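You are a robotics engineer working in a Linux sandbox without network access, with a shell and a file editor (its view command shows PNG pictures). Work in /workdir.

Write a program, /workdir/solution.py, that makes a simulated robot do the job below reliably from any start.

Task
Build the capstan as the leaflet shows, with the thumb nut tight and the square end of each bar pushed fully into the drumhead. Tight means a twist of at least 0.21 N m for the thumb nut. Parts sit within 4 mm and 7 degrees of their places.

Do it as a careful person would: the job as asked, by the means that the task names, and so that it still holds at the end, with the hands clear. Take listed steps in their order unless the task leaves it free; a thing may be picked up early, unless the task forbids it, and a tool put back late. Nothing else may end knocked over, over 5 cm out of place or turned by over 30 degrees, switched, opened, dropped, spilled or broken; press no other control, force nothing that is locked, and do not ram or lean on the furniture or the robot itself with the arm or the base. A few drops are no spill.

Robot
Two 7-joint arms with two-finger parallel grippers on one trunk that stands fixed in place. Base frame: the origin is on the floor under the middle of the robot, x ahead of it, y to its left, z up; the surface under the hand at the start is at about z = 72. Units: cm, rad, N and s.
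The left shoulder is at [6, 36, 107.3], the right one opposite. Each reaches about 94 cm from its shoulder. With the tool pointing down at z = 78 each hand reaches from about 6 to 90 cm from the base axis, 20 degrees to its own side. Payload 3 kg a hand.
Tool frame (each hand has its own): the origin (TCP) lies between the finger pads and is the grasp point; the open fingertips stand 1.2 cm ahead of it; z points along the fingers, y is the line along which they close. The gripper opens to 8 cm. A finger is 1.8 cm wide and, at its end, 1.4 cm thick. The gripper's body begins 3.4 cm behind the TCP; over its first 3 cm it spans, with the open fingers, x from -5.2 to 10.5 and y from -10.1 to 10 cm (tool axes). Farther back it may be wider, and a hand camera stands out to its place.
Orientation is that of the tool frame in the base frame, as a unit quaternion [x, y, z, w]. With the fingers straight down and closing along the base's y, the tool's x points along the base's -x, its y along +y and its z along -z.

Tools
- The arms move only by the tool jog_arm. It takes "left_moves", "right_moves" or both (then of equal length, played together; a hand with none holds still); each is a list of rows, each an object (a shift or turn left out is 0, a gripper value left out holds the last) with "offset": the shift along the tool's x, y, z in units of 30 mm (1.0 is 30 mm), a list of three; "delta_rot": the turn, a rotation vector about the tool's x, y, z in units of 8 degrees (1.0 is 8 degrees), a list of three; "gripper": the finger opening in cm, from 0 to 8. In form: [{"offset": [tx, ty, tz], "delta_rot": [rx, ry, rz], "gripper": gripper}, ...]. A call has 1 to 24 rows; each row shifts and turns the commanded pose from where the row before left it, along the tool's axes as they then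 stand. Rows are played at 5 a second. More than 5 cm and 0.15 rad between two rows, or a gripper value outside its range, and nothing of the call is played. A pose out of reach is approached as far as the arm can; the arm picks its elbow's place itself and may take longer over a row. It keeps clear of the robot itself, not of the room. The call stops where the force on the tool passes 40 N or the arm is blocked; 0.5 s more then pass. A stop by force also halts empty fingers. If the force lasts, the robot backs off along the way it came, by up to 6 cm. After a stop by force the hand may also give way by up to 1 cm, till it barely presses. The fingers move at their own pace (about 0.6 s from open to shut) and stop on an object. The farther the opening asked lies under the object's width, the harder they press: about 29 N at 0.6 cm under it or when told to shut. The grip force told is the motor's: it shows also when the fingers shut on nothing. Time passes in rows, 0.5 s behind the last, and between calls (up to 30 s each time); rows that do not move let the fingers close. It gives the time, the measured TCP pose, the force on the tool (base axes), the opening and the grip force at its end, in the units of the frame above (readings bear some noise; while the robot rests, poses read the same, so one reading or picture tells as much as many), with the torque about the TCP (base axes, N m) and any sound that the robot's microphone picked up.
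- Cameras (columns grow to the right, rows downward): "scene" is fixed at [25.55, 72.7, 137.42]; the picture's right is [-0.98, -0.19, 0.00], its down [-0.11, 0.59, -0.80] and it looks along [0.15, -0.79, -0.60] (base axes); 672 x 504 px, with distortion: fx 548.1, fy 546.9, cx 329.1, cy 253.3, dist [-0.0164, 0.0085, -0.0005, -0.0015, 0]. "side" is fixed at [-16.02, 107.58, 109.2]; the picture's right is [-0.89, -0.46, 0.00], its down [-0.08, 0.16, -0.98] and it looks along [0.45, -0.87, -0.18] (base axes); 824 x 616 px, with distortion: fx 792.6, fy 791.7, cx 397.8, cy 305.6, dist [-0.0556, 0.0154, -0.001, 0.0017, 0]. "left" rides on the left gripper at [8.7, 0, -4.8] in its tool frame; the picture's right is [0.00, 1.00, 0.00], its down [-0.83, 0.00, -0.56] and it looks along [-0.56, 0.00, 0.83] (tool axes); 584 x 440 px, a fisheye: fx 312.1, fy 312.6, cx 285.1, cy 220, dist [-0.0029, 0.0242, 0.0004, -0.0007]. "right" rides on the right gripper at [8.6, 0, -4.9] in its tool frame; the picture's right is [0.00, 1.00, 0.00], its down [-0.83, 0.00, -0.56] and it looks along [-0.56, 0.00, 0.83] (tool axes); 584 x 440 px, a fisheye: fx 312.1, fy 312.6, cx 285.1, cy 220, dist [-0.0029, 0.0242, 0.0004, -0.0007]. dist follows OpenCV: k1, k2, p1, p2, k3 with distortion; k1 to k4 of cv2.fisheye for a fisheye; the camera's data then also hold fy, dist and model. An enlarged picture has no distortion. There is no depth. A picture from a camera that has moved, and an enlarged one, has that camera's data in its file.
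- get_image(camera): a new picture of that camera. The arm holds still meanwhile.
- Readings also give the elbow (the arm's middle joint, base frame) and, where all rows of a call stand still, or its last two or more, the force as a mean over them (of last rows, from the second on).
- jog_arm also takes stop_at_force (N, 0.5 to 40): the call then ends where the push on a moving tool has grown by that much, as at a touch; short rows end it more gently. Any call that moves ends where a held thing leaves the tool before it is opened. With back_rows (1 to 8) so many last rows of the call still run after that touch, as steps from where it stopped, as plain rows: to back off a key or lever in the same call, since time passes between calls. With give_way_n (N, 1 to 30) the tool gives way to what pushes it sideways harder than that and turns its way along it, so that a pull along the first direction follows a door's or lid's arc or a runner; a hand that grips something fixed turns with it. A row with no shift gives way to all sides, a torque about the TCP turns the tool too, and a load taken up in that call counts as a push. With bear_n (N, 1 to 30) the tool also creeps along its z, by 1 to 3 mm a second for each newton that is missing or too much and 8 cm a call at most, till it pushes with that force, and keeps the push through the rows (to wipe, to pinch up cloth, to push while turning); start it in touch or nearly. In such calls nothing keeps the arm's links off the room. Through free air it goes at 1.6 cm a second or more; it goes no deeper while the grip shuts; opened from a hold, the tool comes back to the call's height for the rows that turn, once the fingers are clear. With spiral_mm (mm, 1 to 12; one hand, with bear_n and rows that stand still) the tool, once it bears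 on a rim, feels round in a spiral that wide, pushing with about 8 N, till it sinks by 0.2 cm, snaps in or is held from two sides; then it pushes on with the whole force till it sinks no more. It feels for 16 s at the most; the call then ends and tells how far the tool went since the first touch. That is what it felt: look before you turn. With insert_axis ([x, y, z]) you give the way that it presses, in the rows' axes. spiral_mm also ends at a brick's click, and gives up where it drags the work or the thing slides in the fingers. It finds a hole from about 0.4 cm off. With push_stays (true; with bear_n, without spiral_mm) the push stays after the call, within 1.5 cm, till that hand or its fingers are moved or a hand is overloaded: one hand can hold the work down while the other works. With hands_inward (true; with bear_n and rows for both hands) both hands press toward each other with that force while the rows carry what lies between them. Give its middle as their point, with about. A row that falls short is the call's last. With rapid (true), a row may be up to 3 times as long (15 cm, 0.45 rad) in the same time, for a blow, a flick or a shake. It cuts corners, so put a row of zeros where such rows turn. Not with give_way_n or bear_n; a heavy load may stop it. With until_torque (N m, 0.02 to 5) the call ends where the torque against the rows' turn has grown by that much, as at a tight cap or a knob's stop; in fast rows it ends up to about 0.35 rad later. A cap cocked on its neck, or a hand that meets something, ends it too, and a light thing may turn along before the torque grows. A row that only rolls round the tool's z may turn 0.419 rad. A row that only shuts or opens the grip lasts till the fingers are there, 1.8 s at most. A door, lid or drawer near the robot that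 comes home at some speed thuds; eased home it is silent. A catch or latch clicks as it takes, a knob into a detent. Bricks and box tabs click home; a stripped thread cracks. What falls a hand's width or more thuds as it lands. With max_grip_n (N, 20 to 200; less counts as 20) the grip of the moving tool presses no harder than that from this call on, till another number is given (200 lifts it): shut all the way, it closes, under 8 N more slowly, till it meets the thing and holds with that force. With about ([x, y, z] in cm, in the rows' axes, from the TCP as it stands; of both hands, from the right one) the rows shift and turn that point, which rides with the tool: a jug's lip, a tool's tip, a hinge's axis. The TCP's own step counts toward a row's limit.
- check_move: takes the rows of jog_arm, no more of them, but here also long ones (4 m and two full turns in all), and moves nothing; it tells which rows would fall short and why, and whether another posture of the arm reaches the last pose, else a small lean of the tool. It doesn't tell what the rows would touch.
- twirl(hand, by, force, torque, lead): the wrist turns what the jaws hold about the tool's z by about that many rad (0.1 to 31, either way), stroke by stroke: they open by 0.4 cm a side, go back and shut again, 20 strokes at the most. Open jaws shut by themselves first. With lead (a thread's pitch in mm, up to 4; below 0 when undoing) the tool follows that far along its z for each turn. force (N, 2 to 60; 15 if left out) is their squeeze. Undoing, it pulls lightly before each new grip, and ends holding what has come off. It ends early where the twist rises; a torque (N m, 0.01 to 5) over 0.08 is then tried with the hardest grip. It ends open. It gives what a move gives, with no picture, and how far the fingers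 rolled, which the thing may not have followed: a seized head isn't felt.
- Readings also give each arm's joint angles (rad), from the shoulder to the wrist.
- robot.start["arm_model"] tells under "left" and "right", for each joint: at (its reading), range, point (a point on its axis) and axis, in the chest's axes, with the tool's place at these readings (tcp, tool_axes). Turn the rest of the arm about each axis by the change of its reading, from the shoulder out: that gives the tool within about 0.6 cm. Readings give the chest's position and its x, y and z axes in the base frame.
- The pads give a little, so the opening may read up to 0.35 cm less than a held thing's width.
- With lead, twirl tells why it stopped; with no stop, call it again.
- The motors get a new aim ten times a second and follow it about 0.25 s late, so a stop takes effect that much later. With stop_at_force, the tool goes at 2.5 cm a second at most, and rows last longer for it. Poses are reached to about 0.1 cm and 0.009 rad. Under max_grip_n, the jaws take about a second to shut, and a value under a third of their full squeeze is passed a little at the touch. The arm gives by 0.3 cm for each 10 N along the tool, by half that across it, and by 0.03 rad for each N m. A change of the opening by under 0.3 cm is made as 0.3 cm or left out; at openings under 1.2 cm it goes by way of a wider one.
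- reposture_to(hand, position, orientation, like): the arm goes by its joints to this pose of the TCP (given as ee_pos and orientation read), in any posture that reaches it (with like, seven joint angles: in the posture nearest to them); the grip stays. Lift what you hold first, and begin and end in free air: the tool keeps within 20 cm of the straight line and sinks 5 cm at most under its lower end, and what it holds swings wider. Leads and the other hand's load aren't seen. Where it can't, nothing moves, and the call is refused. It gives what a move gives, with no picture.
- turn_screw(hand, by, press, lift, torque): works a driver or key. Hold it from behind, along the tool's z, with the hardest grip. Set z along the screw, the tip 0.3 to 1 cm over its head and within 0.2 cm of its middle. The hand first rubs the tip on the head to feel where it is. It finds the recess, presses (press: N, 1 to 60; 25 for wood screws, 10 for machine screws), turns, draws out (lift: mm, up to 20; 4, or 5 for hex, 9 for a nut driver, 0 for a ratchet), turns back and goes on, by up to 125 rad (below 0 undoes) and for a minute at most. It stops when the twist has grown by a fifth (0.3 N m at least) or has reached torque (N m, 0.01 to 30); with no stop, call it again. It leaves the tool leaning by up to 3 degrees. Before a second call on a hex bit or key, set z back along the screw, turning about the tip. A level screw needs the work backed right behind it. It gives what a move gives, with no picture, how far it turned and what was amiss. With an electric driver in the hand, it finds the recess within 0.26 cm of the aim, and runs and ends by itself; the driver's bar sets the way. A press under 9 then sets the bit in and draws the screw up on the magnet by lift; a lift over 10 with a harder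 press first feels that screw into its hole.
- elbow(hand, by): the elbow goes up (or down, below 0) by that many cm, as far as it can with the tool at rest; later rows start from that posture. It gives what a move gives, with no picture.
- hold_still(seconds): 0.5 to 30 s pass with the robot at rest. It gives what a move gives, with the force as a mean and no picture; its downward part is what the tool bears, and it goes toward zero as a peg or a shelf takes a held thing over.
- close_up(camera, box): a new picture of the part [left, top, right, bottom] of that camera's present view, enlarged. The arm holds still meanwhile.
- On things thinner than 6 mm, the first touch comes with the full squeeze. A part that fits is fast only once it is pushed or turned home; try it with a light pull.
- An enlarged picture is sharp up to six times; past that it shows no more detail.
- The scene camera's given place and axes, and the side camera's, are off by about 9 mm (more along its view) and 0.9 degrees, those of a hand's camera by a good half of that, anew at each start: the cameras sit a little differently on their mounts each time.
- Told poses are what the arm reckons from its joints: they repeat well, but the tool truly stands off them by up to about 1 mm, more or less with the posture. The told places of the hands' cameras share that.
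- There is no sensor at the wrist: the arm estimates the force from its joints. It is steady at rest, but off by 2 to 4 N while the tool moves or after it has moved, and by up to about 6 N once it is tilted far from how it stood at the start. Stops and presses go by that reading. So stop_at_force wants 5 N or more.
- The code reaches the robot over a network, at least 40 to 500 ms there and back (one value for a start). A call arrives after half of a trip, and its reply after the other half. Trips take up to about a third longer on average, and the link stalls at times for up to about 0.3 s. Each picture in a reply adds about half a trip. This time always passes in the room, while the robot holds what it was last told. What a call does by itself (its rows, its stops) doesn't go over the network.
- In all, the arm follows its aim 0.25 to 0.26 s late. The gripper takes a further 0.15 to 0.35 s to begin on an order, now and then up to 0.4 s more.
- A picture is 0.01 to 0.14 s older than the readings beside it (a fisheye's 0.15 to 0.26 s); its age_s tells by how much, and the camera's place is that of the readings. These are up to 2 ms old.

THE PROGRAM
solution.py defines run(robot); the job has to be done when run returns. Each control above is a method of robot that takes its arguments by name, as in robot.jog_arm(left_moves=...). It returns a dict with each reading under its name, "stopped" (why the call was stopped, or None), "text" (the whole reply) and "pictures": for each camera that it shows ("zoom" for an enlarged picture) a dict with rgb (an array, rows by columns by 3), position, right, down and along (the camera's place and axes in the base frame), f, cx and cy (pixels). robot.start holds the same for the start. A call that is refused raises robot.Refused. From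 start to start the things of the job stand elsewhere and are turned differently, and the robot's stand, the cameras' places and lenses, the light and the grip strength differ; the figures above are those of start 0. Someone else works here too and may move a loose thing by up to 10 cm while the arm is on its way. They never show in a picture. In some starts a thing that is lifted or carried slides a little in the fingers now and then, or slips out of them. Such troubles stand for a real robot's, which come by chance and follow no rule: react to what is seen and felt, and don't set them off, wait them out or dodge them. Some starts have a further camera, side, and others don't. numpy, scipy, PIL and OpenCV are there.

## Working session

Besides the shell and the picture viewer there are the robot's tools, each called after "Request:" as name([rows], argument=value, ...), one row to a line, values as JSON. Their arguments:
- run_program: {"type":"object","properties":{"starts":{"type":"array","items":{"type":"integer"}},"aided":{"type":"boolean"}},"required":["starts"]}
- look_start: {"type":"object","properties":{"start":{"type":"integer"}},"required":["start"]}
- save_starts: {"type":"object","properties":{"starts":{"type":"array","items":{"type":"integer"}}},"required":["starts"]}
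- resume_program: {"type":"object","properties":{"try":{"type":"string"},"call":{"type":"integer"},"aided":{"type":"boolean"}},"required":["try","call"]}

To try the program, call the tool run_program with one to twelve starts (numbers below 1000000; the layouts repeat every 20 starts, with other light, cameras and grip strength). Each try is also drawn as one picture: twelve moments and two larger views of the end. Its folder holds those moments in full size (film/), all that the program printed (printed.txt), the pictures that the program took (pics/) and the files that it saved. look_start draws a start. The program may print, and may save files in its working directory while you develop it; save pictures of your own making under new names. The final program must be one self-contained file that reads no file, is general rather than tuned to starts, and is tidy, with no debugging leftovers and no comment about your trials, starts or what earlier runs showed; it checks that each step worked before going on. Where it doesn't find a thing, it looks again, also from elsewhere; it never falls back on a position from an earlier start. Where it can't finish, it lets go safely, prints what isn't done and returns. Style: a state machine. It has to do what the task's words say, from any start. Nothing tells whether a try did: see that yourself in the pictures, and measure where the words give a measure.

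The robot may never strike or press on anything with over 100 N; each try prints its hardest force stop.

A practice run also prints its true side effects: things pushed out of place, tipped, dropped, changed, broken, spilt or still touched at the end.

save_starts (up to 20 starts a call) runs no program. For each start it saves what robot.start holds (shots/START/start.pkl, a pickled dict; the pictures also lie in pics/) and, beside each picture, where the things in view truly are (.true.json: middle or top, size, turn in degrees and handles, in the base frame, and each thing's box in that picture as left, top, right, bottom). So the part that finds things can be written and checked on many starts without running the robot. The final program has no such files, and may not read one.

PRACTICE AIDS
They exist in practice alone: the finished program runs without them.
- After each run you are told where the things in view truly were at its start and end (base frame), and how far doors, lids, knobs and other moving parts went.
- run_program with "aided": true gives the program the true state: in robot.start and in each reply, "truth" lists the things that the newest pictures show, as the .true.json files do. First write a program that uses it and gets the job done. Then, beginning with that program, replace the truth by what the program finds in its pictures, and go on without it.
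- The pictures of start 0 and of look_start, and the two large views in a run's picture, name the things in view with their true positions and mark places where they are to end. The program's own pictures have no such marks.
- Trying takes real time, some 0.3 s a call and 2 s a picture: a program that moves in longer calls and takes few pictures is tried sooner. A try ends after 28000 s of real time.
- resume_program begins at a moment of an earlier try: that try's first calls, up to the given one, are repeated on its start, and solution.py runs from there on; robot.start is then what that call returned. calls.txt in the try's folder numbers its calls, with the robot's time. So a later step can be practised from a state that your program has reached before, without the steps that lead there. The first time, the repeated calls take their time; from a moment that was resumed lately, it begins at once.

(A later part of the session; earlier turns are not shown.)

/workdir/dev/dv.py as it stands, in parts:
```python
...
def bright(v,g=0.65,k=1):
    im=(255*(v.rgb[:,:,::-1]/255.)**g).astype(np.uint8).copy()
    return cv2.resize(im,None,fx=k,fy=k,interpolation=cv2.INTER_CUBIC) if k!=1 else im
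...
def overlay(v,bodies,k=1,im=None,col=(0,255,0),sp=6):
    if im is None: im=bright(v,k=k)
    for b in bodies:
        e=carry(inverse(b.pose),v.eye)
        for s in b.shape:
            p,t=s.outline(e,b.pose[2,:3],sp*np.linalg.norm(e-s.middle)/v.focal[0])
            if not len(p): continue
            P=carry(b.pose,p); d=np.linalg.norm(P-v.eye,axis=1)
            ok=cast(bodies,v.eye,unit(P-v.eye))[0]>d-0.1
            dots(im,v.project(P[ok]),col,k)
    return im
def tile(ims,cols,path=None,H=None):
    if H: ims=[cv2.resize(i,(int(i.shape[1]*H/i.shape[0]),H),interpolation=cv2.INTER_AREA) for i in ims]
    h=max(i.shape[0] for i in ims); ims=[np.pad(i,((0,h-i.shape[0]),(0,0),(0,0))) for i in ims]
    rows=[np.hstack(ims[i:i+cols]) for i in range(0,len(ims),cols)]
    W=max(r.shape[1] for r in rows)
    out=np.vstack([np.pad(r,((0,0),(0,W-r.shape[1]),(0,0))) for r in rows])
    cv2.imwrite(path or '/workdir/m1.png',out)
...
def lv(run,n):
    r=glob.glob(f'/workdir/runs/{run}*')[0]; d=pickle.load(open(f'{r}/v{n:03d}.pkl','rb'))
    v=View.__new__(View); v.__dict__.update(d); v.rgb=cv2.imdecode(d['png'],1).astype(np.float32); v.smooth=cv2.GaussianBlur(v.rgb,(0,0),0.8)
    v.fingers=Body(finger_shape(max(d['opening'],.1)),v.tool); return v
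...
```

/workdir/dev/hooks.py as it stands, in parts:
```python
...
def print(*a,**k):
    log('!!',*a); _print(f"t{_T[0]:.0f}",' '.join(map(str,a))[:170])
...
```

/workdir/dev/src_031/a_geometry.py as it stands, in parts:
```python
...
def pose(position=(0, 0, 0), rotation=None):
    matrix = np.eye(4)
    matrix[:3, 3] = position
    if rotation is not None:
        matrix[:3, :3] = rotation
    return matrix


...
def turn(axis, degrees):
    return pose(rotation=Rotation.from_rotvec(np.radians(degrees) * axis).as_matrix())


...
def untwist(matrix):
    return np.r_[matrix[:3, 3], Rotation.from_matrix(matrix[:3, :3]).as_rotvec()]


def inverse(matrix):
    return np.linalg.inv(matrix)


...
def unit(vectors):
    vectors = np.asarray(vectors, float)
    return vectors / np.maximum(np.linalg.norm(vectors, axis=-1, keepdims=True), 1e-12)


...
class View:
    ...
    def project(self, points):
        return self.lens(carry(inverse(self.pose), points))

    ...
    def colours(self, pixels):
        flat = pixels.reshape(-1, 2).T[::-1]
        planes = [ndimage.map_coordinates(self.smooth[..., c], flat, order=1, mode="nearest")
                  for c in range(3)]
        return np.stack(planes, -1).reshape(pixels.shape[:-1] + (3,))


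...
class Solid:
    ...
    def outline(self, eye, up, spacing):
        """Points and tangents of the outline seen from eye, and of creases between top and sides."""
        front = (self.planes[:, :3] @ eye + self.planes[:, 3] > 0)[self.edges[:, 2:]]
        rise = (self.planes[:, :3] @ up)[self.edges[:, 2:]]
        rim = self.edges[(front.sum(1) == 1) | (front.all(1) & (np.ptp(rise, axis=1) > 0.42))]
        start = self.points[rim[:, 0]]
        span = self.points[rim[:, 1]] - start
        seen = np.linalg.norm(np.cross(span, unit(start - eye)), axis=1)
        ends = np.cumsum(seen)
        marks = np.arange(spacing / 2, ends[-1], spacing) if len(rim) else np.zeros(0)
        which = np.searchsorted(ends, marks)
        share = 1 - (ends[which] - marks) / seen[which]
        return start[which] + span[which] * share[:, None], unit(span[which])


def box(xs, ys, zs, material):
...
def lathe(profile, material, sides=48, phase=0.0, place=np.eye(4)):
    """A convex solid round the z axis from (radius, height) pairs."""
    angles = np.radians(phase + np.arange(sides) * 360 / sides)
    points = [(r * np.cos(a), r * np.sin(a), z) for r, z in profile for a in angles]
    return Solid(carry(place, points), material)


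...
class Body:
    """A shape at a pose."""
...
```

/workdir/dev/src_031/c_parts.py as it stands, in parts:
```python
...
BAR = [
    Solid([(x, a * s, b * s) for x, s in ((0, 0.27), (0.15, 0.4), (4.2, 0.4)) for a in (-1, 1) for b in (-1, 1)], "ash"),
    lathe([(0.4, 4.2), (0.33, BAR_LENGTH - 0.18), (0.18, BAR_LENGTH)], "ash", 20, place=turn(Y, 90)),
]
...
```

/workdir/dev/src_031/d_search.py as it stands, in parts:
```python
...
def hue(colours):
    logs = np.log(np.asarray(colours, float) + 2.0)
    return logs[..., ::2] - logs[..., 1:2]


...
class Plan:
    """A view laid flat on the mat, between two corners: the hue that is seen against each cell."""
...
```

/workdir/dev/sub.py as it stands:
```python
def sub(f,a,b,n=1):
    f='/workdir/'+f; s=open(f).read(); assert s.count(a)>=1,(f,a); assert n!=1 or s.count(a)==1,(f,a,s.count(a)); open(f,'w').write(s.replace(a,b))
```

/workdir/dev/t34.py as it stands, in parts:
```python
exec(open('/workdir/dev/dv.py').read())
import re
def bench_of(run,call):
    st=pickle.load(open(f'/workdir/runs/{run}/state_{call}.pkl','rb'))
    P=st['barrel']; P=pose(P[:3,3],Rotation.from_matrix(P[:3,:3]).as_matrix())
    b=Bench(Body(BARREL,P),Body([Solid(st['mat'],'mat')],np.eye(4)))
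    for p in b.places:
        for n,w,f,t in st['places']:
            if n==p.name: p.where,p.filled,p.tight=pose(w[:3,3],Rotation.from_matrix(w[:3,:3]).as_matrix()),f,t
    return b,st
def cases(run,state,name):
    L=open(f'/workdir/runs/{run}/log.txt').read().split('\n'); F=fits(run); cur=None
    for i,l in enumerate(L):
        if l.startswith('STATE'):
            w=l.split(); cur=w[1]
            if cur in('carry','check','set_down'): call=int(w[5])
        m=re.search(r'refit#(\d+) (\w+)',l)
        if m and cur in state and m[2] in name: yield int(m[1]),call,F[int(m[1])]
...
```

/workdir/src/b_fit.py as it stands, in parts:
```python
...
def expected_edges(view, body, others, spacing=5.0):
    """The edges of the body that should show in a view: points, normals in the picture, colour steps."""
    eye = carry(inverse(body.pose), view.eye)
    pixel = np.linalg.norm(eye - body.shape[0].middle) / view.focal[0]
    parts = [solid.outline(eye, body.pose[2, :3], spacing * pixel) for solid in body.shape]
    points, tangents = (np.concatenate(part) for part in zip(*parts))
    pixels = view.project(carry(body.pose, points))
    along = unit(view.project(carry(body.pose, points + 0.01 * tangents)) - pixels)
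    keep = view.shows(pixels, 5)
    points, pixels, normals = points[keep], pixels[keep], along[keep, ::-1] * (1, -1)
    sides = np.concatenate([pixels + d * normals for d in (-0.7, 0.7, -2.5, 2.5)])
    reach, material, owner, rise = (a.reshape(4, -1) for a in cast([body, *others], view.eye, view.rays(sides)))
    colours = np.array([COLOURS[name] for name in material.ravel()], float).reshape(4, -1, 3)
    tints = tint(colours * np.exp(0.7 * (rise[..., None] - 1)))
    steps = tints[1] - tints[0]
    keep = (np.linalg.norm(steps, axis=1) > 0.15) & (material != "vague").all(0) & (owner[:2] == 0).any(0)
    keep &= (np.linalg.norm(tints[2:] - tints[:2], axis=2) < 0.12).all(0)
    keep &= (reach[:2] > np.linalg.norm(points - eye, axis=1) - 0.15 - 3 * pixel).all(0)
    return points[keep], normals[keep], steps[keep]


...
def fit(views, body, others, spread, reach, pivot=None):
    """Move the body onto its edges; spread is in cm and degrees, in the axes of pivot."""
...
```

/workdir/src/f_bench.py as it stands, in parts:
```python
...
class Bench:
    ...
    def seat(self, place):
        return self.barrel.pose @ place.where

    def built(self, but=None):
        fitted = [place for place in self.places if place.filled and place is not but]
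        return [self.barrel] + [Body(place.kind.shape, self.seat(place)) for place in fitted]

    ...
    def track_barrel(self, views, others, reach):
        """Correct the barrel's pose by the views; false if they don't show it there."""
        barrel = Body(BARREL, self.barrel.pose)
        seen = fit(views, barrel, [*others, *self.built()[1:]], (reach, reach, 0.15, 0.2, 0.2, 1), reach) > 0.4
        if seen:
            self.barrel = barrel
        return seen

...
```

View /workdir/m1.png

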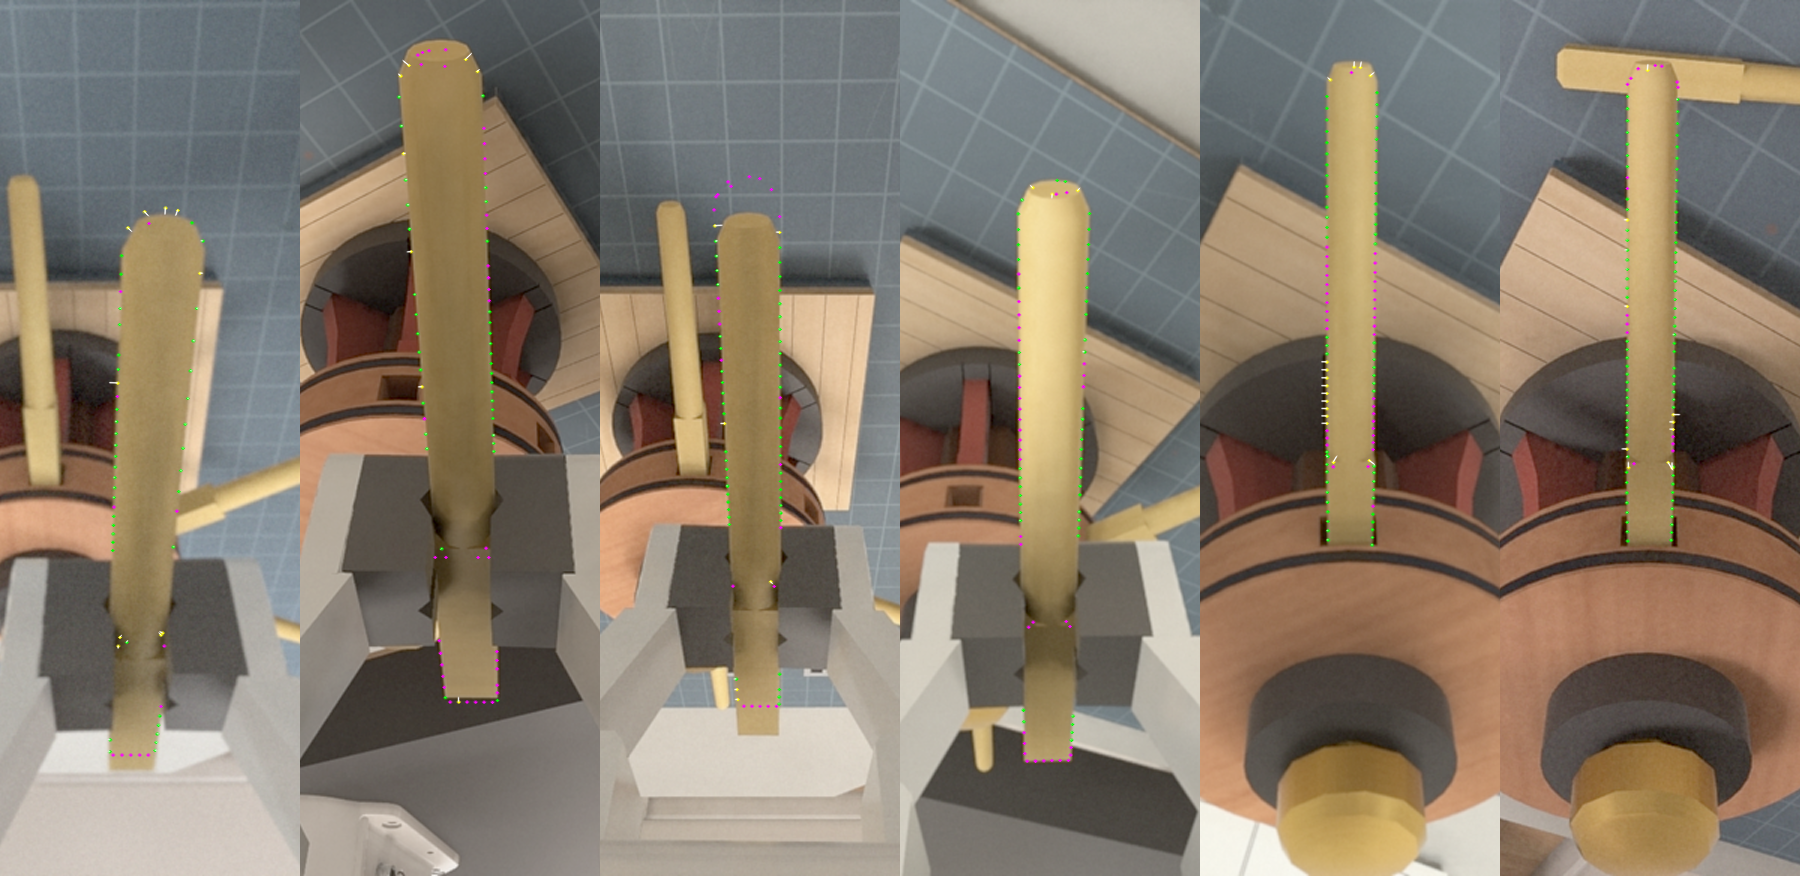

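```bash
cd /workdir; python3 - <<'E'
exec(open('/workdir/dev/sub.py').read())
sub('src/a_geometry.py','''"""Points and tangents of the outline seen from eye, and of creases between top and sides."""''','''"""Points, spacing (rad) apart, and tangents of the outline seen from eye and of the top's creases."""''')
sub('src/a_geometry.py','''        seen = np.linalg.norm(np.cross(span, unit(start - eye)), axis=1)
''','''        seen = np.linalg.norm(unit(start + span - eye) - unit(start - eye), axis=1)
''')
sub('src/a_geometry.py','''        share = 1 - (ends[which] - marks) / seen[which]
''','''        share = 1 - (ends[which] - marks) / seen[which]
        near, far = (np.linalg.norm(end[which] - eye, axis=1) for end in (start, start + span))
        share = share * near / (share * near + (1 - share) * far)
''')
sub('src/b_fit.py','''body.pose[2, :3], spacing * pixel)''','''body.pose[2, :3], spacing / view.focal[0])''')
sub('dev/dv.py','sp*np.linalg.norm(e-s.middle)/v.focal[0]','sp/v.focal[0]')
E
cat > dev/t36.py <<'E'
import sys; sys.argv=['x']; __name__='x'
exec(open('/workdir/dev/t34.py').read())
data=[]
for run,kks,state in (('031_start28',(86,94,128,136,152,144),'carry'),('031_start31',(98,118,126),'carry'),('031_start20',(99,126,134),'check'),('031_start28',(90,140,148),'check')):
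    for k,call,(name,vs,p0,p1,r) in cases(run,(state,),['BAR']):
        if k not in kks: continue
        b,st=bench_of(run,call); v=lv(run,vs[0]); p0=pose(p0[:3,3],Rotation.from_matrix(p0[:3,:3]).as_matrix())
        if state=='check': b.track_barrel([v],[v.fingers],0.5); p0=b.seat(next(p for p in b.places if p.name==st['place']))
        data.append((v,p0,[v.fingers,*b.built(),*b.surround]))
print(len(data))
def score(r0,r1,c,r2):
    sh=[BAR[0],lathe([(r0,4.2),(r1,10.4-c),(r2,10.4)],'ash',20,place=turn(Y,90))]; S=[];D=[]
    for v,p0,around in data:
        part=Body(sh,p0); S.append(fit([v],part,around,(0.15,0.12,0.03,0.5,.3,0.7),0.2,v.tool)); D.append(untwist(inverse(p0)@part.pose)[0])
    return np.mean(S),np.mean(D[:9]),np.mean(D[9:])
for p in ((.4,.33,.18,.18),(.4,.33,.25,.22),(.4,.35,.25,.22),(.4,.34,.2,.22),(.4,.34,.3,.22),(.4,.34,.3,.25),(.4,.34,.25,.24),(.39,.34,.25,.22),(.4,.32,.3,.22)): print(p,np.round(score(*p),3),flush=True)
E
python3 dev/t36.py
```

```text
15
(0.4, 0.33, 0.18, 0.18) [0.642 0.01  0.071]
(0.4, 0.33, 0.25, 0.22) [ 0.66  -0.004  0.069]
(0.4, 0.35, 0.25, 0.22) [ 0.619 -0.013  0.064]
(0.4, 0.34, 0.2, 0.22) [ 0.675 -0.011  0.051]
(0.4, 0.34, 0.3, 0.22) [ 0.625 -0.01   0.067]
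(0.4, 0.34, 0.3, 0.25) [ 0.617 -0.021  0.058]
(0.4, 0.34, 0.25, 0.24) [ 0.626 -0.017  0.06 ]
(0.39, 0.34, 0.25, 0.22) [ 0.691 -0.007  0.068]
(0.4, 0.32, 0.3, 0.22) [ 0.582 -0.005  0.069]
```

```bash
cd /workdir; grep -n "STATE survey" -A14 runs/031_start32/log.txt | grep "look\|thumb\|STATE" | head -16 | cut -c1-150; grep -n "STATE measure.*thumb" -A12 runs/031_start32/log.txt | grep -v "    t" | head -20 | cut -c1-170
```

```text
38:STATE survey t 51.3 call 30 real 45 cpu 6 None left 
41-  look v015 left wide
42-  look v016 right wide
48-   thumb nut []
49-STATE choose t 59.6 call 34 real 67 cpu 11 None left 
51-STATE measure t 68.0 call 35 real 71 cpu 11 whelp 1 left [59.7  18.52 75.8 ]
280:STATE survey t 290.9 call 164 real 324 cpu 32 whelp 5 left 
284-  look v057 left wide
285-  look v058 right wide
291-   thumb nut []
292-STATE choose t 301.5 call 169 real 335 cpu 34 whelp 5 left 
294-STATE measure t 307.5 call 170 real 337 cpu 34 whelp 4 left [53.71 18.7  75.8 ]
399:STATE survey t 418.1 call 227 real 446 cpu 47 drumhead left 
402-  look v076 left wide
403-  look v077 right wide
409-   thumb nut []
```

```bash
cd /workdir; cat > dev/t37.py <<'E'
exec(open('/workdir/dev/dv.py').read())
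ims=[]
for n in (76,77):
    v=lv('031_start32',n); px=v.project(np.array([44.1,-0.9,73.7])).astype(int); print(px, hue(v.colours(px[None].astype(float)))-v.white)
    ims.append(bright(v)); p=Plan(v,(34,-12),(56,10))
    pal=np.array([(90,60,40),(200,200,200),(120,170,220),(60,100,200),(0,0,255),(90,220,220),(0,200,0)],np.uint8); ims.append(cv2.resize(pal[p.hues].transpose(1,0,2)[::-1,::-1],(440,440),interpolation=0))
tile(ims,4,H=330)
E
python3 dev/t37.py
```

```text
[138 127] [[ 0.18  -0.312]]
[417 130] [[ 0.123 -0.256]]
```

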